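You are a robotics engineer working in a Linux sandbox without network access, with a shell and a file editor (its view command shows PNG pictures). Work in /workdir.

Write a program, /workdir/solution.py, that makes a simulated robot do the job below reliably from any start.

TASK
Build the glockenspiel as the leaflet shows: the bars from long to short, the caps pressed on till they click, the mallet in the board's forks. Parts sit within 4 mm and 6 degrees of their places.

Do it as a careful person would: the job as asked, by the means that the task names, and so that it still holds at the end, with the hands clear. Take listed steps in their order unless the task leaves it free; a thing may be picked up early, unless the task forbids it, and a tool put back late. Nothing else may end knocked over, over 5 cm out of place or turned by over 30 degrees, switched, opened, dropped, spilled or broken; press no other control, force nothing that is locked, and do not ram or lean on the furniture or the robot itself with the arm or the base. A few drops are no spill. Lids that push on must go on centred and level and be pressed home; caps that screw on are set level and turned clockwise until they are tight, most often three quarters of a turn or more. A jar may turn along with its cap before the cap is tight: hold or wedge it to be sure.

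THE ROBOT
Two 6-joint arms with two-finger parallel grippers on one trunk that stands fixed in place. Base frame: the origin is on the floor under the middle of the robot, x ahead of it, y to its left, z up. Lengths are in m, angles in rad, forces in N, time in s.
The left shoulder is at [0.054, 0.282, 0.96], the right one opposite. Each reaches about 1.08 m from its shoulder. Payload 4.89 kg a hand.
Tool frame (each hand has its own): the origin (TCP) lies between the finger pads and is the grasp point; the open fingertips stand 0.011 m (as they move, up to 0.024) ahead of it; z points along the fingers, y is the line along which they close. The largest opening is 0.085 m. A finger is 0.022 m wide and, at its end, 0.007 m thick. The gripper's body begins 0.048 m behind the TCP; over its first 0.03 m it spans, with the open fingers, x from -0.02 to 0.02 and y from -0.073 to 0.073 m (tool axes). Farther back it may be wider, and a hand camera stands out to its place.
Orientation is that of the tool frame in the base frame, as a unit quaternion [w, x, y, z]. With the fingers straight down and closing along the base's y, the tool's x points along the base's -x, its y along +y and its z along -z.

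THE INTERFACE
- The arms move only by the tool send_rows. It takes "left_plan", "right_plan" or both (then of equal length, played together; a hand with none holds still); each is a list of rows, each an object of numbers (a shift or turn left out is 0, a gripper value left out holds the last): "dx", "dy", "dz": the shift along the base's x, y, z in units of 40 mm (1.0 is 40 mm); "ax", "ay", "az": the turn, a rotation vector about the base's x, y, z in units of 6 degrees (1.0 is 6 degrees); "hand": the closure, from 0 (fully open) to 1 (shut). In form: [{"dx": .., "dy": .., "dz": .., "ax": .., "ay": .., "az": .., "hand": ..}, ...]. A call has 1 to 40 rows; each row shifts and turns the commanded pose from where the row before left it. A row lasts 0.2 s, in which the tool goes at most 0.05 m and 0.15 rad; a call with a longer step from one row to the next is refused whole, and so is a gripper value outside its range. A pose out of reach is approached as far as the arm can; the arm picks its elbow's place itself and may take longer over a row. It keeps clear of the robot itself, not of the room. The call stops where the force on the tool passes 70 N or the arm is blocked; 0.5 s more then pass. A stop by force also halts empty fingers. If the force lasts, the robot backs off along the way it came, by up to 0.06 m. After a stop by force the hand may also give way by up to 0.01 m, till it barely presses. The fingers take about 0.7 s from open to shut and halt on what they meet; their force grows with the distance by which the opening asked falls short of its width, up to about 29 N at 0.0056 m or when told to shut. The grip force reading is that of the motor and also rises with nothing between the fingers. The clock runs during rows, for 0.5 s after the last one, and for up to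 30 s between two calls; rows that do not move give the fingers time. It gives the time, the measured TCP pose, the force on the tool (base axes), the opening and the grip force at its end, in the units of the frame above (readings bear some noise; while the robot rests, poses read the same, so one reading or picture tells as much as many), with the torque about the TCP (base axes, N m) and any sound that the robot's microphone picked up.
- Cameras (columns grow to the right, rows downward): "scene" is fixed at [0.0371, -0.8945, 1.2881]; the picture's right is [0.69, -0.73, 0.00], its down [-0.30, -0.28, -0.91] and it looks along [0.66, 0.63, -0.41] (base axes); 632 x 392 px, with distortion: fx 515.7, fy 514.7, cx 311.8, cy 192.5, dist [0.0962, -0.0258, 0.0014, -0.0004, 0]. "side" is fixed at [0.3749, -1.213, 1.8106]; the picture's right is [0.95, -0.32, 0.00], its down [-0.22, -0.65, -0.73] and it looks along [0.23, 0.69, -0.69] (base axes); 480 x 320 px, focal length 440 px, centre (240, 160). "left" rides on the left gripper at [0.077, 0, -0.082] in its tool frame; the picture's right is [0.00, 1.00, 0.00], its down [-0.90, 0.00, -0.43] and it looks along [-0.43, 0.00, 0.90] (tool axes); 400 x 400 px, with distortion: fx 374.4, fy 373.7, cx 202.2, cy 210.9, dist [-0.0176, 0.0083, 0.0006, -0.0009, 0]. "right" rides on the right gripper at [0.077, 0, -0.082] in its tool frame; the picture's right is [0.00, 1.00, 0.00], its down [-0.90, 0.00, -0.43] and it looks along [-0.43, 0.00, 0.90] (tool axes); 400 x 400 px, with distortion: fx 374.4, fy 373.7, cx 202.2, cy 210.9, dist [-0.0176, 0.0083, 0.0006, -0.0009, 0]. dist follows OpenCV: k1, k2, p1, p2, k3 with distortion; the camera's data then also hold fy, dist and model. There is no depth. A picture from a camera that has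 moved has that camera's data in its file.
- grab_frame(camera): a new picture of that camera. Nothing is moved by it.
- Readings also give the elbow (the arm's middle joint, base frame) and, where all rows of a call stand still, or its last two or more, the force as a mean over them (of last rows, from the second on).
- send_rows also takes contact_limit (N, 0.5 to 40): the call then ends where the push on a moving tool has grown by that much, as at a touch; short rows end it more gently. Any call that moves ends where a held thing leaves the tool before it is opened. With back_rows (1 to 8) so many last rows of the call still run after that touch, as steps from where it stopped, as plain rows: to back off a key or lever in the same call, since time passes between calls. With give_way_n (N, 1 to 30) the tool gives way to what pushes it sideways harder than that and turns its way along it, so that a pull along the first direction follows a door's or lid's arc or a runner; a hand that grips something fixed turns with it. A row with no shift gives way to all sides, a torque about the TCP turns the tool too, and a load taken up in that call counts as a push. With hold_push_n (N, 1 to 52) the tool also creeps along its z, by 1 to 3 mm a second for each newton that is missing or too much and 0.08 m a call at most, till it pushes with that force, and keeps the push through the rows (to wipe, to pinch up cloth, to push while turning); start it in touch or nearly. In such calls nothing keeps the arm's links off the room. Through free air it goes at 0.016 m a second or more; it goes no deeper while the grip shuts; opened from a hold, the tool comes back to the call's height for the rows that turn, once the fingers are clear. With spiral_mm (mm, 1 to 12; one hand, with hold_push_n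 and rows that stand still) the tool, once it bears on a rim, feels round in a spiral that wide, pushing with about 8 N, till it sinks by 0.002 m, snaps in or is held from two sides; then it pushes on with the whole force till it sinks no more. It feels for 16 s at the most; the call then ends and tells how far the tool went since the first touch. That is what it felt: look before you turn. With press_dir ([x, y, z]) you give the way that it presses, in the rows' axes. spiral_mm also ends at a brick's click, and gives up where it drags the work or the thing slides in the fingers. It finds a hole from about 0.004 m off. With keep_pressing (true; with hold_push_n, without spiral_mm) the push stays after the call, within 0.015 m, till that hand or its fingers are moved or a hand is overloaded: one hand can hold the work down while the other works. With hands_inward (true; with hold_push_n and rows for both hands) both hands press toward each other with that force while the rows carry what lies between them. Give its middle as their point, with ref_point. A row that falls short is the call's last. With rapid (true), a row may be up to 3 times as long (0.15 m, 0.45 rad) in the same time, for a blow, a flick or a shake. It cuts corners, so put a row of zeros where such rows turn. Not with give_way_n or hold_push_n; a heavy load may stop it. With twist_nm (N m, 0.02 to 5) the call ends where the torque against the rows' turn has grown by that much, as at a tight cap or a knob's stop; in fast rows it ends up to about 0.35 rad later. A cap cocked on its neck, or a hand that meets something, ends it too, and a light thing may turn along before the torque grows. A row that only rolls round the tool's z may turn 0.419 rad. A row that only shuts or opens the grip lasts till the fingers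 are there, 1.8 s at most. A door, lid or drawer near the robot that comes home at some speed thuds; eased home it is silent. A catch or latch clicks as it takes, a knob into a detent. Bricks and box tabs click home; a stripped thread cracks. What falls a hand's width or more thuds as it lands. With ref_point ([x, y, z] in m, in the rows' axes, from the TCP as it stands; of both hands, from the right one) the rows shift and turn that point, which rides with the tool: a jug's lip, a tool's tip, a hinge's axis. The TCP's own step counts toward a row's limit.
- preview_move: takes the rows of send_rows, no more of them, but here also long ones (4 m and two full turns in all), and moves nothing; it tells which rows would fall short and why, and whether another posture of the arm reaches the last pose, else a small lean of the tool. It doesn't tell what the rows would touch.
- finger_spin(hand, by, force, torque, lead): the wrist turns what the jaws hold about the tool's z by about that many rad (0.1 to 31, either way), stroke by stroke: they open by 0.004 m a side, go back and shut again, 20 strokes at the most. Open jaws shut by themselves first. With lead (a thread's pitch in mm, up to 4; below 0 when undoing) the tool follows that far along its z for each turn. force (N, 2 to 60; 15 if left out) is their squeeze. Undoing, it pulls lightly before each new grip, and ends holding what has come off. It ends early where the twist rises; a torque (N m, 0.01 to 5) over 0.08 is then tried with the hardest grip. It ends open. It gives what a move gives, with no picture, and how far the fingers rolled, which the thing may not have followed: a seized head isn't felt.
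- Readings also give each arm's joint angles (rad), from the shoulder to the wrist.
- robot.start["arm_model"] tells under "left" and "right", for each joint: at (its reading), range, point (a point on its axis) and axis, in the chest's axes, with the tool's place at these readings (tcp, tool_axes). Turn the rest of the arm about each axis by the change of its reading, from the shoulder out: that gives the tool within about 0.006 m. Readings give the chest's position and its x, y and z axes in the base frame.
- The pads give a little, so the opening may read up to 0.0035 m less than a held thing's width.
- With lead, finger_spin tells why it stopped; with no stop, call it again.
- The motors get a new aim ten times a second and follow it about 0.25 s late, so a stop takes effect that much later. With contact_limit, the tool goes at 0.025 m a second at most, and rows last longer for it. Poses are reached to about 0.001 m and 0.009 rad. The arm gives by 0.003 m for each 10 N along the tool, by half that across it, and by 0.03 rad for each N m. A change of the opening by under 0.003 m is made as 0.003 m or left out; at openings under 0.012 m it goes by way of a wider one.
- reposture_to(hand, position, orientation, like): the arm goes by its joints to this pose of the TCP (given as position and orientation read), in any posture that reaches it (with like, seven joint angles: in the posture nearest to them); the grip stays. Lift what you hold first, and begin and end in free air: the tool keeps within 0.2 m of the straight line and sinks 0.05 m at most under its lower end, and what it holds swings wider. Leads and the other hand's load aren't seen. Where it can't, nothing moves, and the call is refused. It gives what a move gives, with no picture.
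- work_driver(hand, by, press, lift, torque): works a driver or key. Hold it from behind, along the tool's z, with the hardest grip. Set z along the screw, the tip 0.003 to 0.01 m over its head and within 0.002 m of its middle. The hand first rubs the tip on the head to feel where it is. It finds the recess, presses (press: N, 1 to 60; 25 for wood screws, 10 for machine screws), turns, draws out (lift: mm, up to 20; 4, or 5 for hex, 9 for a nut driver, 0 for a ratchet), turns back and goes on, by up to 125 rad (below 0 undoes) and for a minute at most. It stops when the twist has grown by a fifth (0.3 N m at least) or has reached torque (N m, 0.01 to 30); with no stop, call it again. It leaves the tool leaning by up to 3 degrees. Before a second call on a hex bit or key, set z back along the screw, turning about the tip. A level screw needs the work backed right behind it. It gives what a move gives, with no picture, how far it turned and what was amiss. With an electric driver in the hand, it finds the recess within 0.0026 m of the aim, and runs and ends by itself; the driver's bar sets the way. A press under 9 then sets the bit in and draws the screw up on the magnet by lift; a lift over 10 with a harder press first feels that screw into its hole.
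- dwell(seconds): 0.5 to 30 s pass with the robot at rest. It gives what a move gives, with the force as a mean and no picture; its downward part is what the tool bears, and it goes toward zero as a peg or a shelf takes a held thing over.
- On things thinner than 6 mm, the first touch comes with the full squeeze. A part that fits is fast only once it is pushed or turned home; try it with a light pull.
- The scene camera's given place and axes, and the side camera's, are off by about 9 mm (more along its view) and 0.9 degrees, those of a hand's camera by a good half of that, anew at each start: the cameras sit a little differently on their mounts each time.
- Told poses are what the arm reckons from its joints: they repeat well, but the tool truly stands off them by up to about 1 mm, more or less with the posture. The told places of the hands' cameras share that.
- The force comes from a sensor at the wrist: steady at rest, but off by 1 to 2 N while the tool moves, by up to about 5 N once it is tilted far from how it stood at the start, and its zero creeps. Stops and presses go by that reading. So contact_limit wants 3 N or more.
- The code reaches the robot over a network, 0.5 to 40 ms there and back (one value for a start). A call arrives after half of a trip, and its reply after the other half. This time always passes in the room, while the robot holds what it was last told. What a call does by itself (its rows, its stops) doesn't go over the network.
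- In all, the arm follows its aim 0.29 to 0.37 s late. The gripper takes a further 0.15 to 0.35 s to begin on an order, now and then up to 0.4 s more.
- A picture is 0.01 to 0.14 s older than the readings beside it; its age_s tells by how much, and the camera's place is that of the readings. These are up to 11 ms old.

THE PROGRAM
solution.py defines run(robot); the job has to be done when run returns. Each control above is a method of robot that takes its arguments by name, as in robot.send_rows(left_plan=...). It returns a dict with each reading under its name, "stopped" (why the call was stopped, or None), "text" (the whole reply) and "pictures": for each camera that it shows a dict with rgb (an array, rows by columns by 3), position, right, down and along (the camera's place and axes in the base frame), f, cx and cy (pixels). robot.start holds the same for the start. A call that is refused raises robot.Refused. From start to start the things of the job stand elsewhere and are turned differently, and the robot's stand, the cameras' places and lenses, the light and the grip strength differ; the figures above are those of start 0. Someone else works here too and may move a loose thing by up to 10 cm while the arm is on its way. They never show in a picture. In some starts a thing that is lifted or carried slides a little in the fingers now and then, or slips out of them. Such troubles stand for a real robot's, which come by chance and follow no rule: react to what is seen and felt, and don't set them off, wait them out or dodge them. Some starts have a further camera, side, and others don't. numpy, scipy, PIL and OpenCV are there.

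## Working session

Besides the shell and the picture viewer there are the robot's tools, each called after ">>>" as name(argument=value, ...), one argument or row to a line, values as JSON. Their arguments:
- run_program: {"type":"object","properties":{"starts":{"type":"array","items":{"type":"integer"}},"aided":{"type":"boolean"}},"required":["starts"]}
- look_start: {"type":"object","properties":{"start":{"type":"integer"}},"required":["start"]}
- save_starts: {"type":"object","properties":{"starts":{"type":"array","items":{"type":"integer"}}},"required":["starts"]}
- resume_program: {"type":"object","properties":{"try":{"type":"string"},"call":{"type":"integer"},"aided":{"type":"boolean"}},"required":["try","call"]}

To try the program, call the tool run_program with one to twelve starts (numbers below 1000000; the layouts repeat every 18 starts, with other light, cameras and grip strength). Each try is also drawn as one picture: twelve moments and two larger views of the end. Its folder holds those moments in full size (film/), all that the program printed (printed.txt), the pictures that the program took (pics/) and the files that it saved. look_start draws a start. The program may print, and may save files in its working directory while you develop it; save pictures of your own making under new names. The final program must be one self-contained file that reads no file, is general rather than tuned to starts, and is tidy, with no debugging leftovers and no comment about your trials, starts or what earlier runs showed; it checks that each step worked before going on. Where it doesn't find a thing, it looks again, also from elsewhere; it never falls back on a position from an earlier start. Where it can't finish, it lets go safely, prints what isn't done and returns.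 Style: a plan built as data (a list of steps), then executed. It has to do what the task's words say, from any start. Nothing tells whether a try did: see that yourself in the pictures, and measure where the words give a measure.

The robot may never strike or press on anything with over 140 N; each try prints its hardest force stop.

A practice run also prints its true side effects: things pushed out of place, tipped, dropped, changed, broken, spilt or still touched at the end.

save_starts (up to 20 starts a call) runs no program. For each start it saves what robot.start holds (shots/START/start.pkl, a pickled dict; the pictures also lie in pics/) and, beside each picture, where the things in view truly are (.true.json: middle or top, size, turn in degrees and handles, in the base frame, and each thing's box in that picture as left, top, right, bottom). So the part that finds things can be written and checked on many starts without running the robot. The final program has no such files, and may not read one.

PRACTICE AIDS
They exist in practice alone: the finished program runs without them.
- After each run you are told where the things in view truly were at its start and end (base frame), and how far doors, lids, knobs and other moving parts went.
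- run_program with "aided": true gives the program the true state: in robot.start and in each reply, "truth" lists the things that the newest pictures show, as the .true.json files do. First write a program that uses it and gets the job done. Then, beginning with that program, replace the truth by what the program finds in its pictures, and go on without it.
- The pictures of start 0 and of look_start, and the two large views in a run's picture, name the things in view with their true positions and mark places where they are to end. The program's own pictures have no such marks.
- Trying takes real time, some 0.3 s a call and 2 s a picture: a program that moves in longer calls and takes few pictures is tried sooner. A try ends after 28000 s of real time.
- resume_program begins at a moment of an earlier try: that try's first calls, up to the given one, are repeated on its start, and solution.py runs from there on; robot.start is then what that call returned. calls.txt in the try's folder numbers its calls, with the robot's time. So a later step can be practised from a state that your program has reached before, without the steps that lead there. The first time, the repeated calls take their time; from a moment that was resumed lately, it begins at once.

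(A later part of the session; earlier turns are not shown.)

```bash
cd /workdir && ls && wc -l src/*.py && cat src/g_bench.py
```

```text
alltruth.py
build.py
cam0_left.pkl
cam0_right.pkl
colstat.py
d_after.py
d_drop.py
d_drop2.py
d_drop3.py
d_flip.py
d_leaf.py
d_log.py
d_near.py
d_push.py
d_resume.py
d_settle.py
d_survey.py
d_truth.py
d_wipe.py
dev.py
dig.py
edit.py
exset.py
lib0.py
lib1.py
log.txt
mkresume.py
model_shots.pkl
mont.py
ov.py
p_right.pkl
pfit.py
pics
reach.py
replay.py
retrack.py
runs
shots
solution.py
src
src_bak_ctx5
start0
t1.py
t10.py
t11.py
t2.py
t20.py
t21.py
t22.py
t23.py
t24.py
t3.py
t30.py
t31.py
t32.py
t33.py
t34.py
t35.py
t4.py
t40.py
t41.py
t42.py
t43.py
t44.py
t45.py
t46.py
t47.py
t48.py
t49.py
t5.py
t50.py
t51.py
t52.py
t53.py
t54.py
t6.py
t7.py
t8.py
t9.py
texam.py
theld.py
tmal.py
tmal2.py
tplan.py
trail.py
treg.py
tstat.py
tstick.py
tstock.py
tturn.py
v
  274 src/a_kit.py
  178 src/b_parts.py
  313 src/c_vision.py
  179 src/d_finding.py
  110 src/e_arms.py
  133 src/f_grasps.py
  112 src/f_turning.py
  396 src/g_bench.py
  346 src/h_build.py
 2041 total


# ---------------------------------------------------------------- the bench: what lies where

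CRUISE = 62 * MM
ELBOW_ROOM = 0.65  # how far to either side of the board the room is taken to be free
# A look: its aim (ahead of a place, and toward the arm's side), the camera's distance, its yaw and lean in degrees.
BOARD_LOOKS = [(0, 0, 0.45, 0, 0), (0, 0.03, 0.33, -50, 10), (-0.05, 0, 0.3, 0, 30), (0, 0, 0.33, 70, 10),
               (-0.14, 0, 0.33, 25, -15)]
STOCK_LOOKS = [(-0.14, 0.03, 0.38, 25, -15), (0.03, 0.03, 0.42, 0, 0), (0.1, 0.22, 0.42, 0, 0),
               (0.12, 0.42, 0.42, 10, 0), (-0.08, 0.42, 0.42, 10, -5), (-0.08, 0.22, 0.42, 30, -5)]
CAP_LOOKS = [(0, 0, 0.19, yaw, 15) for yaw in (-70, 0, 70)]
SEAT_LOOKS = [(0, 0, 0.28, -40, 10), (0, 0, 0.28, 0, 30), (0, 0, 0.28, 50, 10)]
SECOND_LOOKS = [(0, 0, 0.36, -30, 0), (0, 0, 0.36, 30, 20)]
LEAFLET_LOOKS = [(0.27, 0, 0.6, 5, 30), (0.27, 0, 0.6, 22, 30)]

FIXED_SLACK = np.full(6, 1e-6)
FOUND_SLACK = slack((4, 4, 4), (2, 2, 3))
LEVEL_SLACK = slack((4, 4, 4), (0.1, 0.1, 0.1))
RESTING_SLACK = slack((4, 4, 0.3), (0.1, 0.1, 3))
FALLEN_SLACK = slack((4, 0.3, 4), (0.1, 3, 0.1))
BOARD_SLACK = slack((3, 3, 0.4), (0.1, 0.1, 1))
PLAY_SLACKS = {"rail": slack((0.4, 0.4, 0.05), (0.02, 0.02, 0.15)), "bar": slack((0.8, 0.8, 0.1), (0.1, 0.1, 0.8)),
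               "cap": slack((0.6, 0.6, 0.3), (0.1, 0.1, 0.1)), "mallet": slack((2, 0.7, 0.7), (0.1, 0.3, 0.5))}
DOUBT_SLACK = slack((2, 2, 2), (2, 2, 2))
# The support and the number of edge points with which a loose part counts as found.
EVIDENCE = {"rail": (0.72, 40), "bar": (0.76, 40), "cap": (0.8, 15), "mallet": (0.6, 15)}
HINT = (0.5, 10)
# How a cap may lie: how far it is tipped, and toward where (degrees).
CAP_LIES = [(0, 0), *product([90], range(0, 180, 15)), *product([45], range(0, 360, 30))]
WIDE, NARROW = (14, 9, 5, 3, 2), (5, 3, 2)


class Bench:
    """The arms, and what is known of the things on the table."""

    def __init__(self, robot):
        self.robot = robot
        self.arms = [Arm(robot, side) for side in ("left", "right")]
        self.board, self.mallet = make_board(), make_mallet()
        self.rails = [make_rail("red", 1), make_rail("green", -1)]
        self.bars = [make_bar(index) for index in range(8)]
        self.caps = [make_cap(index) for index in range(8)]
        self.parts = [*self.rails, *self.bars, *self.caps, self.mallet]
        self.leaflet = []
        self.stands = []  # places where a cap is known to stand on its hole
        self.mirages = []  # places where something only looked like a cap
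        self.busy = None  # the arm that is out over the table

    @property
    def table(self):
        return (self.busy or self.arms[0]).table

    @property
    def built(self):
        return [self.board] + [part for part in self.parts if part.fitted]

    @property
    def loose_caps(self):
        return [cap for cap in self.caps if not cap.fitted]

    def facing(self, place):
        """The frame on the table under this place whose x points away from the robot."""
        return level((*place[:2], self.table), np.arctan2(place[1], place[0]))

    def room(self, without=None):
        """The room that everything known takes, but for one part."""
        room = [(raised(np.eye(4), self.table), np.array([(-2, 2), (-2, 2), (-0.1, 0)]))] + self.leaflet
        if self.board.pose is not None:
            frame = self.facing(self.board.pose[:3, 3])
            room += [(frame, np.array([(-2, 2), (side * ELBOW_ROOM, side * 2), (0, 2)])) for side in (-1, 1)]
        for part in [self.board] + self.parts:
            if part.pose is not None and part is not without:
                room += part.room()
            if part.rack_pose is not None:
                room += [(part.rack_pose, box) for box in part.rack]
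        return room

    def clearings(self, part):
        """Frames on the table with room to turn the part, each after a cost for how tight it is; the best first."""
        frame, others = self.facing(self.board.pose[:3, 3]), self.room(without=part)[1:]
        step, yaws = (0.02, 24) if part.kind == "rail" else (0.04, 12)
        places = list(product(np.arange(-0.14, 0.15, 0.04), np.arange(-0.4, 0.41, step), [0]))
        found = []
        for yaw in np.arange(yaws) * 2 * np.pi / yaws:
            frames = [frame @ level(place, yaw) for place in places]
            spare = gaps([(free, CLEARINGS[part.kind]) for free in frames], others).min(1)
            found += [(40 * ramp(-gap, -25 * MM, 0), free) for gap, free in zip(spare, frames) if gap > 0]
        return sorted(found, key=lambda clearing: clearing[0])

    # ------------------------------------------------------------ getting about

    def park(self, arm):
        known = self.board.pose is not None
        swing = arm.bearing(self.board.pose[:3, 3]) + arm.sign * 35 * DEG if known else arm.bearing(arm.tool[:3, 3])
        self.travel(arm, arm.parking(swing), opening=FULL_OPENING)
        self.busy = None

    def park_all(self):
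        for arm in self.ready_arms():
            self.park(arm)

    def aloft(self, tool, load=()):
        return over(tool, self.table + CRUISE, load)

    def travel(self, arm, target, load=(), opening=None):
        """Go up, across and down to the target, by a way that is in reach and clear of the leaflet."""
        if self.busy not in (None, arm):
            self.park(self.busy)
        self.busy = arm
        start, end = self.aloft(arm.tool, load), self.aloft(target, load)
        shape = hand_room(arm.opening) + list(load)

        def fault(middle):
            way = [between(*leg, share) for leg in ((start, middle), (middle, end)) for share in np.arange(1, 6) / 6]
            near = [gaps(carried(tool, shape), self.leaflet).min() < 10 * MM for tool in way if self.leaflet]
            return sum(not arm.reaches(tool) for tool in way) + 10 * sum(near)

        half = between(start, end, 0.5)
        inward = -heading(arm.bearing(half[:3, 3]))
        middles = [pose(half[:3, 3] + pull * inward, turn_of(level((0, 0, 0), turn) @ half))
                   for turn in HALF_TURNS for pull in (0, 0.05, 0.1, 0.15, 0.2)]
        middle = self.aloft(middles[0] if fault(middles[0]) == 0 else min(middles, key=fault), load)
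        stopped = start[2, 3] > arm.tool[2, 3] + 3 * MM and arm.move(start, pace=0.5)
        stopped = stopped or arm.move(middle, end, target, pace=0.6 if load else 1.0, opening=opening)
        if stopped and "left the tool" in stopped:
            raise Trouble("it slipped out of the fingers")
        if stopped or np.linalg.norm((arm.tool - target)[:3, 3]) > 10 * MM:
            raise Trouble(f"the {arm.side} arm didn't get through ({stopped or 'it fell short'})")

    def look_at(self, arm, target, distance, yaw=0.0, lean=0.0):
        """A view of the target, as near to the wished direction as the arm gets; None if it can't be had."""
        for more in np.arange(0, 46 * DEG - lean, 5 * DEG):
            tool = arm.viewpoint(target, distance, arm.bearing(target) + yaw * (1 - more / (70 * DEG)), lean + more)
            if arm.reaches(tool) and crowding(tool, FULL_OPENING, self.room()) == 0:
                self.travel(arm, tool, opening=FULL_OPENING)
                return arm.look()
        return None

    def tour(self, arm, looks, centre):
        """Views for a list of looks round `centre`."""
        frame = raised(self.facing(centre), centre[2] - self.table)
        views = [self.look_at(arm, apply(frame, (ahead, arm.sign * aside, 0)), distance, arm.sign * yaw * DEG, lean * DEG)
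                 for ahead, aside, distance, yaw, lean in looks]
        return [view for view in views if view]

    def nearer_arm(self, place):
        return min(self.arms, key=lambda arm: apart(arm.base, place) - 0.1 * (arm is self.busy))

    def ready_arms(self):
        """The arms, the one that is out over the table first."""
        return sorted(self.arms, key=lambda arm: arm is not self.busy)

    def arms_by_nearness(self):
        return sorted(self.arms, key=lambda arm: apart(arm.base, self.board.pose[:3, 3]))

    # ------------------------------------------------------------ surveys

    def board_guesses(self):
        """Places where the board may be, the likeliest first: from the scene camera, then between the hands."""
        picture = self.robot.grab_frame(camera="scene")["pictures"]["scene"]
        view = View(picture, Camera(gains=grey_balance([picture])))
        middle = np.mean([self.robot.start[f"{arm.side}_position"] for arm in self.arms], axis=0)
        fits = [measure(self.board.outline, guess, slack((20, 20, 5), (1, 1, 5)), [view], (6, 4, 3, 2))
                for guess in spot(self.board.patches[0], [view], np.r_[middle[:2], self.table], 0.7, most=5, least=0.1)]
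        seen = [fit.pose[:3, 3] for fit in sorted(fits, key=lambda fit: -fit.support) if fit.good(0.5, 50)]
        ahead = np.arctan2(middle[1], middle[0])
        return seen + [0.8 * heading(ahead + turn * DEG) + self.table * UP for turn in (0, -10, 10, -20, 20)]

    def find_board(self):
        self.park_all()
        for place in self.board_guesses():
            for view in self.tour(self.nearer_arm(place), BOARD_LOOKS[:1], place):
                view.camera.gains = grey_balance([view.picture])
                for guess in spot(self.board.patches[0], [view], np.r_[place[:2], self.table], 0.4):
                    fit = measure(self.board.outline, guess, slack((10, 10, 20), (1, 1, 3)), [view], WIDE)
                    if fit.good(0.72, 280):
                        self.board.pose = level(fit.pose[:3, 3], yaw_of(fit.pose))
                        self.park_all()
                        return
        raise Trouble("the board is nowhere to be seen")

    def calibrate(self, arm):
        """Learn the camera's mounting and the table's height from views of the bare board and of the fingers."""
        views = self.tour(arm, BOARD_LOOKS, self.board.pose[:3, 3])
        if len(views) < 3:
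            return
        arm.camera.gains = grey_balance([view.picture for view in views])
        guess = (spot(self.board.patches[0], views, self.board.pose[:3, 3], 0.35, most=1) or [self.board.pose])[0]
        fit = Fit(self.board.outline, guess, slack((10, 10, 20), (0.05, 0.05, 3)), views)
        solve([fit], (20, 14, 10, 6, 4), arm.camera)
        pads = [Fit([Pads(arm.opening)], view.told @ inverse(arm.mount), FIXED_SLACK, [View(view.picture, arm.camera)])
                for view in views]
        solve([fit, *pads], (12, 8, 5, 3, 2, 2), arm.camera)
        if not fit.good(0.8, 600):
            arm.camera.offset = np.eye(4)
            raise Trouble(f"the {arm.side} camera's views of the board don't agree")
        self.board.pose, arm.table = forks_ahead(fit.pose, views), fit.pose[2, 3]

    def find_leaflet(self):
        for arm in self.arms_by_nearness():
            pair = self.tour(arm, LEAFLET_LOOKS, self.board.pose[:3, 3] + 0.1 * UP)
            self.leaflet = leaflet_room(standing_points(*pair), arm.table) if len(pair) == 2 else []
            if self.leaflet:
                return

    def take_stock(self):
        """Look over the whole table, and find the instrument and all loose parts anew."""
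        loose = [part for part in self.parts if not part.fitted]
        views = [view for arm in self.arms_by_nearness() for view in self.tour(arm, STOCK_LOOKS, self.board.pose[:3, 3])]
        self.follow_board(views)
        centre, self.mirages = self.board.pose[:3, 3], []
        for part in loose:
            part.pose = None
        for part in loose:
            if part.kind != "cap":
                self.find(part, views, centre, 0.72)
        for cap, fit in zip(self.loose_caps, self.candidates(make_cap(0), views, centre, 0.72, most=40)):
            cap.pose = fit.pose

    def find_parts(self):
        self.take_stock()
        self.stands = [cap.pose[:3, 3] for cap in self.caps if cap.pose is not None]
        for part in self.parts:
            if part.pose is None:
                try:
                    self.search(part)
                except Trouble as trouble:
                    print(f"To be looked for again at its turn: {trouble}.")

    # ------------------------------------------------------------ loose parts

    def among_others(self, part, frame):
        """The part's outline at this pose, less what other parts hide."""
        outline = part.side_outline if part.fallen(frame) else part.outline
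        return [Piece(outline, carried(inverse(frame), self.room(without=part)[1:]))]

    def measure_loose(self, part, guess, views, reaches=WIDE, swing=8 * DEG):
        """Fit a loose part as lying the way it is guessed to, or higher or tilted if that fits much better."""
        rest = min(self.table + np.array(part.rests), key=lambda height: abs(height - guess[2, 3]))
        if abs(rest - guess[2, 3]) < 3.5 * MM and tilt_of(guess) < 2 * DEG:
            guess = level((*guess[:2, 3], rest), yaw_of(guess))
        outline = self.among_others(part, guess)
        fit = measure(outline, guess, FALLEN_SLACK if part.fallen(guess) else RESTING_SLACK, views, reaches)
        if part.kind != "cap" and not fit.good(0.9):
            free = measure(outline, fit.pose, LEVEL_SLACK if part.kind == "mallet" else FOUND_SLACK, views, reaches)
            fit = free if free.support > fit.support + 0.1 else fit
        if part.kind == "mallet" and fit.good(0.6):
            aim_stick(fit, swing)
        return fit

    def may_be_cap(self, cap, guess):
        """Whether something bears a cap at this pose, and the place isn't that of another cap or of a mirage."""
        bearers = [self.room()[0]] + [box for part in self.built if part.kind != "cap" for box in part.room()]
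        known = [other.pose[:3, 3] for other in self.caps if other is not cap and other.pose is not None]
        return (gaps(cap.room(raised(guess, -3 * MM)), bearers).min() < 0
                and all(apart(guess[:3, 3], place) > 10 * MM for place in known + self.mirages))

    def candidates(self, part, views, centre, reach, most=12, evidence=None):
        """Good fits of the part round `centre` where no other part is known to be, the best first."""
        fits = []
        for patch, rest in product(part.patches, part.rests):
            for guess, lie in product(spot(patch, views, np.r_[centre[:2], self.table + rest], reach, most), patch.lies):
                near = showing(views, guess[:3, 3])
                if near and part.kind != "cap":
                    fits.append(self.measure_loose(part, guess @ lie, near, swing=np.pi))
                elif near and self.may_be_cap(part, guess):
                    fits.append(self.measure_loose(part, guess, near, NARROW))
            if part.kind != "cap" and any(fit.good(0.9, 60) for fit in fits):
                break
        others = [other for other in [self.board] + self.parts if other is not part and other.pose is not None]
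        if part.kind == "cap":
            taken = [box for other in others for box in other.room()]
        else:
            taken = [other.room()[0] for other in others if other.kind != "cap"]
        for fit in sorted(fits, key=lambda fit: -fit.support * min(1, fit.count / 40) - 0.1 * (fit.slack[:3].min() < MM)):
            if fit.good(*evidence or EVIDENCE[part.kind]) and gaps(part.room(fit.pose), taken).min() > -3 * MM:
                taken += part.room(fit.pose)
                yield fit

    def find(self, part, views, centre, reach, evidence=None):
        fit = next(self.candidates(part, views, centre, reach, evidence=evidence), None)
        part.pose = fit.pose if fit else None
        if fit and abs(fit.pose[2, 3] - self.table - part.rests[0]) < 3 * MM:
            part.rack_pose = fit.pose
        return fit is not None

    def confirm(self, part, view):
        """Measure a loose part in a close view; tells whether it lies where it was thought to."""
        was = part.pose
        fit = self.measure_loose(part, was, [view])
        if fit.good(0.55 if part.kind == "cap" else 0.65):
            part.pose = fit.pose
            return True
        if not self.find(part, [view], was[:3, 3], 0.2):
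            self.search(part, was[:3, 3])
        return False

    def stands_upright(self, cap):
        return cap.pose is not None and any(apart(cap.pose[:3, 3], place) < 6 * MM for place in self.stands)

    def forget_stand(self, part):
        self.stands = [place for place in self.stands if apart(part.pose[:3, 3], place) > 6 * MM]

    def lie_of(self, cap, middle, views):
        """The pose of a cap that these close views show near this place; None if they show none."""
        lies = [tipped(level((*middle[:2], rest), yaw * DEG), tip * DEG) for rest in self.table + np.array(cap.rests)
                if abs(rest - middle[2]) < 20 * MM for tip, yaw in CAP_LIES]
        score, found = max((match(self.among_others(cap, lie), lie, views) for lie in lies), key=lambda tried: tried[0])
        support = np.mean([self.measure_loose(cap, found, [view], NARROW).support for view in views])
        return hole_end(found, views) if score + support > 1.15 and tint(found, views) < 0.27 else None

    def examine(self, cap):
        """See from close by how a cap lies; tells whether it is there at all."""
        middle = apply(cap.pose, CAP_MIDDLE)
        views = self.tour(self.nearer_arm(middle), CAP_LOOKS, middle)
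        self.forget_stand(cap)
        cap.pose = self.lie_of(cap, middle, views) if views else None
        if cap.pose is None:
            self.mirages.append(middle)
        elif tilt_of(cap.pose) < 10 * DEG:
            self.stands.append(cap.pose[:3, 3])
        return cap.pose is not None

    def follow_hints(self, part, view, place):
        """Take a closer look at what may be the part in this view; tells whether it is found."""
        if part.kind == "cap":
            while self.find(part, [view], place, 0.25, HINT):
                if self.examine(part):
                    return True
        elif self.find(part, [view], place, 0.25, HINT):
            place = part.pose[:3, 3]
            views = self.tour(self.nearer_arm(place), SECOND_LOOKS, place)
            return self.find(part, views, place, 0.25)
        return False

    def search(self, part, near=None):
        """Look for a part from ever new places, first round `near`, then all over the table."""
        frame = self.facing(self.board.pose[:3, 3])
        places = [apply(frame, (ahead, aside, 0)) for ahead in (-0.14, 0.1) for aside in (-0.4, -0.2, 0, 0.2, 0.4)]
        if near is not None:
            places = [np.r_[near[:2], self.table]] + sorted(places, key=lambda place: apart(place, near))
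        for (yaw, lean), place in product(((0, -10), (50, 0)), places):
            arm = self.nearer_arm(place)
            view = self.look_at(arm, place, 0.34, arm.sign * yaw * DEG, lean * DEG)
            if view and self.follow_hints(part, view, place):
                return
        raise Trouble(f"the {part.name} is nowhere to be seen")

    # ------------------------------------------------------------ the instrument

    def track(self, views, guess=None, doubted=(), reaches=WIDE):
        """Measure the board and all that is on it, each part within its play unless it is doubted.

        Gives each part's fit, or None if the views don't show the instrument there.
        """
        def outline(part):
            others = [box for other in self.built if other is not part for box in other.room()]
            return [Piece(part.outline, carried(inverse(part.pose), others))]

        guess = self.board.pose if guess is None else guess
        board = Fit(outline(self.board), level((*guess[:2, 3], self.table), yaw_of(guess)), BOARD_SLACK, views)
        fits = {self.board: board}
        for part in self.built[1:]:
            fits[part] = Fit(outline(part), part.seat, DOUBT_SLACK if part in doubted else PLAY_SLACKS[part.kind], views, board)
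        solve(list(fits.values()), reaches)
        if self.mallet in doubted:
            aim_stick(fits[self.mallet], 8 * DEG, 6 * DEG if len(views) > 1 else 0)
        sure = [fit for part, fit in fits.items() if part not in doubted]
        if sum(fit.found for fit in sure) < max(20, 0.6 * sum(fit.visible for fit in sure)):
            return None
        for part, fit in fits.items():
            part.pose = fit.pose
        return fits

    def follow_board(self, views):
        """Measure the instrument, also where it has been moved since it was last seen."""
        was = self.board.pose
        views = showing(views, was[:3, 3], most=4)
        if self.track(views):
            return
        for guess in spot(self.board.patches[0], views, was[:3, 3], 0.4, least=0.1):
            if self.track(views, guess if guess[:2, 0] @ was[:2, 0] > 0 else turned(guess, np.pi)):
                return
        raise Trouble("the board isn't to be seen")

    def goal(self, part):
        """Where the part belongs now: bars and caps go by the pins, the rest by the board."""
        seat = self.board.pose @ part.seat
        if part.kind in ("bar", "cap") and all(rail.fitted for rail in self.rails):
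            index = (self.bars if part.kind == "bar" else self.caps).index(part)
            back, front = (apply(rail.pose, mm(PIN_XS[index], 0, FELT_TOP)) for rail in self.rails)
            if part.kind == "cap":
                return level(back + BAR_TOP * MM * UP, yaw_of(seat))
            return level((back + front) / 2, np.arctan2(*(back - front)[1::-1]))
        return seat
```

```bash
cd /workdir && cat src/h_build.py
```

```text
# ---------------------------------------------------------------- building

POISE = 22 * MM
TOUCH = 5.0
WIPE_PUSH, FEEL_PUSH, CAP_PUSH = 8.0, 12.0, 52.0
DOWN = [0, 0, -1]
NUDGES = mm(0, 0, 1.5, -1.5)  # along the held part, where the camera tells its place least well
HELD_SLACKS = {"rail": slack((2, 0.7, 0.7), (0.5, 1.5, 0.5)), "bar": slack((3, 0.7, 1.5), (1.5, 3, 0.7)),
               "cap": slack((3, 0.7, 0.4), (1, 2, 0.01)), "mallet": slack((3, 0.4, 2), (0.01, 3, 0.3))}


def sits_right(part, fit):
    most = slack((3, 2.5, 4), (90, 2.6, 1.6)) if part.kind == "mallet" else slack((3, 3, 3), (4, 3, 4))
    return bool(fit.good(0.5, 10) and np.all(np.abs(fit.off) < most))


class Builder:
    """Takes the parts and fits them, one at a time."""

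    def __init__(self, bench):
        self.bench = bench
        self.grasp = None
        self.taken_from = None  # the pose that the last part had when it was taken
        self.left_at = None  # the place where it left the hand

    # ------------------------------------------------------------ taking a part

    def easiest_grasp(self, part):
        """A grasp for the part, or None; of the caps, which are all alike, for the nearest upright one."""
        bench, goal = self.bench, self.bench.goal(part)
        alike = [cap for cap in bench.loose_caps if bench.stands_upright(cap)] if part.kind == "cap" else [part]
        for place in sorted((other.pose for other in alike), key=lambda place: apart(place[:3, 3], goal[:3, 3])):
            other = next(other for other in bench.parts if other.pose is place)
            other.pose, part.pose = part.pose, place
            if grasp := plan_grasp(part, goal, bench.arms, bench.room(without=part)):
                return grasp
        return None

    def turning_grasp(self, part):
        bench = self.bench
        return plan_turning(part, bench.clearings(part), bench.arms, bench.room(without=part))

    def choose(self, part):
        if part.kind != "cap" and part.pose is None:
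            self.bench.search(part, self.left_at)
        grasp = self.turning_grasp(part) if part.face_down or part.fallen(part.pose) else self.easiest_grasp(part)
        if grasp is None and part.kind == "cap":
            self.retrieve(part)
            grasp = self.easiest_grasp(part)
        if grasp is None:
            raise Trouble(f"no hand gets at the {part.name}")
        return grasp

    def approach(self, grasp):
        part = grasp.part
        part.pose = turned(part.pose, grasp.pick_turn)
        self.bench.travel(grasp.arm, self.bench.aloft(part.pose @ inverse(grasp.held)), opening=grasp.opening)

    def pick(self, part):
        """Take the part in hand, turning it first if it lies wrong."""
        for _ in range(7):
            grasp = self.choose(part)
            self.approach(grasp)
            view = grasp.arm.look()
            if not self.bench.confirm(part, view):
                continue
            in_doubt = part.kind == "bar" and part.handled and part.flips < 2 and not grasp.path
            if in_doubt and not shows_letter(part.pose, view):
                part.face_down = True
                continue
            self.grab(grasp)
            if not grasp.path:
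                return self.see_held()
            self.turn_over()
        raise Trouble(f"the {part.name} can't be got to lie right")

    def grab(self, grasp):
        """Go down on the part from above and shut the fingers on it."""
        arm, part = grasp.arm, grasp.part
        tool = part.pose @ inverse(grasp.held)
        self.bench.forget_stand(part)
        arm.move(raised(tool, 30 * MM))
        if arm.move(tool, contact_limit=TOUCH):
            raise Trouble(f"the fingers met something on their way to the {part.name}")
        arm.grip(0.0)
        grasp.held = inverse(arm.tool) @ part.pose
        self.grasp, self.taken_from = grasp, part.pose
        part.pose, part.handled, part.face_down = None, True, False
        if not self.holding():
            self.release()
            raise Trouble(f"the fingers didn't shut on the {part.name}")

    def holding(self):
        return -4.5 * MM < self.grasp.arm.opening - self.grasp.width < 3 * MM

    def see_held(self):
        """Measure how the part lies in the hand; gives the view, less what the part hides."""
        grasp, part = self.grasp, self.grasp.part
        if not self.holding():
            raise Trouble(f"the {part.name} isn't in the hand")
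        view = grasp.arm.look()
        stayed, slid = (measure(part.outline, grasp.pose, HELD_SLACKS[part.kind], [view], reaches)
                        for reaches in (NARROW, (24, *WIDE)))
        fit = slid if slid.support > stayed.support + 0.04 and slid.found > stayed.found else stayed
        if fit.good(0.6, 6):
            grasp.held = inverse(grasp.arm.tool) @ fit.pose
        elif part.kind in ("rail", "bar"):  # a cap may not show on a dark ground, nor a ball behind the fingers
            raise Trouble(f"the {part.name} doesn't lie in the hand as it should")
        return view.behind(part.room(grasp.pose))

    # ------------------------------------------------------------ seating it

    def seat(self, height=0.0):
        """The pose that the held part has when it is this high over its seat."""
        grasp = self.grasp
        return raised(turned(self.bench.goal(grasp.part), grasp.seat_turn) @ pose((grasp.nudge, 0, 0)), height)

    def miss(self, height):
        """How far the held part's corners are from where they would be this high over its seat: aside, and up."""
        ends = corners(self.grasp.part.boxes[0])
        off = apply(self.grasp.pose, ends) - apply(self.seat(height), ends)
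        return apart(off, 0).max(), np.abs(off[:, 2]).max()

    def align(self):
        """Bring the held part right over its seat, measuring both in the same pictures."""
        bench, grasp, arm = self.bench, self.grasp, self.grasp.arm
        first = self.seat(50 * MM) @ inverse(grasp.held)
        if grasp.part.kind == "rail":
            end = apply(self.seat(), mm(-PEG_X, 0, 0))
            first = shifted(first, end - apply(first @ arm.mount, (0, -0.04, 0.24)))
        bench.travel(arm, bench.aloft(first, grasp.load), grasp.load)
        views = []
        for _ in range(4):
            views = views[:1] + [self.see_held()]
            if not bench.track(views):
                raise Trouble("the board isn't where it was")
            aside, up = self.miss(POISE)
            if aside < 0.9 * MM and up < 3 * MM:
                return
            target = self.seat(POISE) @ inverse(grasp.held)
            if aside > 10 * MM:
                bench.travel(arm, raised(target, 25 * MM), grasp.load)
            arm.settle(target, apply(grasp.held, corners(grasp.part.boxes[0])))

    def lower(self):
        """Lower the held part onto its pegs or pins; tells whether it went on."""
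        grasp, arm, drop = self.grasp, self.grasp.arm, DROPS[self.grasp.part.kind]
        arm.move(raised(arm.tool, self.seat(drop)[2, 3] - grasp.pose[2, 3]), contact_limit=TOUCH)
        if grasp.part.kind == "cap":
            if self.miss(0)[1] > 6 * MM:
                arm.send([{}] * 6, hold_push_n=FEEL_PUSH, press_dir=DOWN, spiral_mm=3)
                self.bench.track([self.see_held()])
            aside, up = self.miss(0)
            return arm.snapped or (self.holding() and aside < 4.5 * MM and up < 6 * MM)
        self.see_held()
        aside, up = self.miss(drop)
        return aside < 2.5 * MM + abs(grasp.nudge) and up < 4 * MM

    def release(self):
        """Open the fingers a little and draw them up."""
        arm = self.grasp.arm
        arm.grip(max(self.grasp.width, arm.opening, 8 * MM) + RELEASE_SPARE)
        self.grasp, self.left_at = None, arm.tool[:3, 3]
        arm.move(raised(arm.tool, 50 * MM), pace=0.4)

    def inspect(self, part, arm):
        """Tells whether the part is seen on its seat: from where the hand is, or else from round about."""
        bench, goal = self.bench, self.bench.goal(part)
        views = [arm.look()]
        for looks in ([], SEAT_LOOKS):
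            part.pose, part.fitted = goal, True
            fits = bench.track(views + bench.tour(arm, looks, goal[:3, 3]), doubted=[part])
            if fits and sits_right(part, fits[part]):
                return True
        part.pose, part.fitted = None, False
        return False

    def fit(self, part):
        if part.fitted:
            return
        self.pick(part)
        for arm in self.bench.arms:
            arm.snapped = False
        arm = self.grasp.arm
        for self.grasp.nudge in NUDGES:
            self.align()
            if self.lower():
                break
        else:
            raise Trouble(f"the {part.name} won't go on")
        self.release()
        if not self.inspect(part, arm):
            raise Trouble(f"the {part.name} doesn't sit right")

    def touch_top(self, cap):
        """Set the shut fingertips of one hand on a cap; gives that arm."""
        top = apply(cap.pose, CAP_MIDDLE) + CAP_MIDDLE
        arm, tool = plan_press(top, self.bench.ready_arms(), self.bench.room(without=cap))
        self.bench.travel(arm, raised(tool, 15 * MM), opening=0.0)
        arm.move(raised(tool, -3 * MM), contact_limit=TOUCH)
        return arm

    def press(self, cap):
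        """Press a cap home. It has to have clicked by then, since it was taken."""
        self.fit(cap)
        arm = self.touch_top(cap)
        arm.send([{}] * 8, hold_push_n=CAP_PUSH, press_dir=DOWN)
        arm.move(raised(arm.tool, 40 * MM), pace=0.5)
        if not any(arm.snapped for arm in self.bench.arms):
            raise Trouble(f"the {cap.name} didn't click")

    def review(self):
        """Look over the whole instrument; the rails, now covered, are judged by the bars on them."""
        bench, centre = self.bench, self.bench.board.pose[:3, 3] + BARS_TOP * MM * UP
        shown = [part for part in bench.parts if part.kind != "rail"]
        views = bench.tour(bench.nearer_arm(centre), SEAT_LOOKS, centre)
        fits = bench.track(views) and bench.track(views, doubted=shown, reaches=NARROW)
        amiss = [part.name for part in shown if not (fits and sits_right(part, fits[part]))]
        if amiss:
            raise Trouble("not seen in place: " + ", ".join(amiss))

    # ------------------------------------------------------------ after a mishap

    def retrieve(self, cap):
        """Find a cap, and work on it till it stands on its hole where it can be taken."""
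        bench = self.bench
        for _ in range(7):
            if cap.pose is None or not bench.examine(cap):
                bench.search(cap, self.left_at)
            if bench.stands_upright(cap):
                if plan_grasp(cap, bench.goal(cap), bench.arms, bench.room(without=cap)):
                    return
                self.draw_out(cap)
            elif grasp := self.turning_grasp(cap):
                self.approach(grasp)
                self.grab(grasp)
                self.turn_over()
            else:
                self.draw_out(cap)
        raise Trouble("a fallen cap couldn't be stood up")

    def turn_over(self):
        """Lay the held part down along its grasp's path. Only a cap is taken to stay where it is put."""
        grasp, arm = self.grasp, self.grasp.arm
        touch, *sweep = grasp.path
        arm.move(raised(arm.tool, touch[2, 3] - arm.table + 30 * MM), pace=0.4)
        self.set_down(touch, *sweep)
        grasp.part.flips += bool(sweep)
        if grasp.part.kind != "cap":
            grasp.part.pose = None

    def draw_out(self, cap):
        """Wipe a cap that the fingers can't get round out into the open."""
        middle = apply(cap.pose, CAP_MIDDLE)
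        shift = way_out(middle, self.bench.room(without=cap))
        arm = self.touch_top(cap)
        self.bench.forget_stand(cap)
        cap.pose, self.left_at = None, middle + shift
        arm.send([{}] * 3, hold_push_n=WIPE_PUSH, press_dir=DOWN)
        arm.move(shifted(arm.tool, shift), pace=0.08, hold_push_n=WIPE_PUSH, press_dir=DOWN)
        arm.move(raised(arm.tool, 40 * MM), pace=0.4)

    def regroup(self, part=None):
        """Find everything anew, and see to the caps that don't stand where they stood.

        A part that left the hand near its seat is looked for there first.
        """
        bench = self.bench
        if part and part.handled and apart(self.left_at, bench.goal(part)[:3, 3]) < 80 * MM:
            self.inspect(part, bench.nearer_arm(self.left_at))
        bench.take_stock()
        for cap in bench.loose_caps:
            if part in bench.caps and not bench.stands_upright(cap):
                try:
                    self.retrieve(cap)
                except Trouble as trouble:
                    print(f"Leaving a cap for later: {trouble}.")
                    self.put_back()

    def set_down(self, tool, *sweep):
        arm = self.grasp.arm
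        self.bench.travel(arm, raised(tool, 25 * MM), self.grasp.load)
        arm.move(tool, contact_limit=TOUCH)
        if sweep:
            arm.move(*sweep, pace=0.25, contact_limit=5 * TOUCH)
        self.grasp.part.pose = self.grasp.pose
        self.release()

    def put_back(self):
        """Set down what the hand still holds where it was taken from."""
        if self.grasp and self.grasp.arm.opening > 2 * MM:
            self.set_down(raised(self.taken_from @ inverse(self.grasp.held), -2 * MM))
        elif self.grasp:
            self.grasp, self.left_at = None, self.grasp.arm.tool[:3, 3]


# ---------------------------------------------------------------- the plan

TRIES = 4


@dataclass
class Step:
    """What is to be done, the action that does and checks it, and what goes before another try."""
    words: str
    action: callable
    subject: tuple = ()
    afresh: callable = None


def make_plan(bench, builder):
    plan = [Step("find the board", bench.find_board)]
    plan += [Step(f"calibrate the {arm.side} camera", bench.calibrate, (arm,)) for arm in bench.arms]
    plan += [Step("find the leaflet", bench.find_leaflet), Step("find the parts", bench.find_parts)]
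    for part in bench.parts:
        plan.append(Step(f"fit the {part.name}", builder.fit, (part,), builder.regroup))
        if part.kind == "cap":
            plan.append(Step(f"press the {part.name} home", builder.press, (part,), builder.regroup))
    return plan + [Step("check the instrument", builder.review, (), builder.regroup)]


def carry_out(step, builder):
    """Tells whether the step worked, at once or at a later try."""
    for attempt in range(TRIES):
        try:
            builder.put_back()
            if attempt and step.afresh:
                step.afresh(*step.subject)
            step.action(*step.subject)
            return True
        except (Trouble, builder.bench.robot.Refused) as trouble:
            print(f"Trying to {step.words}: {trouble}.")
    return False


def run(robot):
    bench = Bench(robot)
    builder = Builder(bench)
    plan = make_plan(bench, builder)
    while plan and carry_out(plan[0], builder):
        plan.pop(0)
    if plan:
        print("Not done:", "; ".join(step.words for step in plan))
    carry_out(Step("clear the hands", bench.park_all), builder)
```

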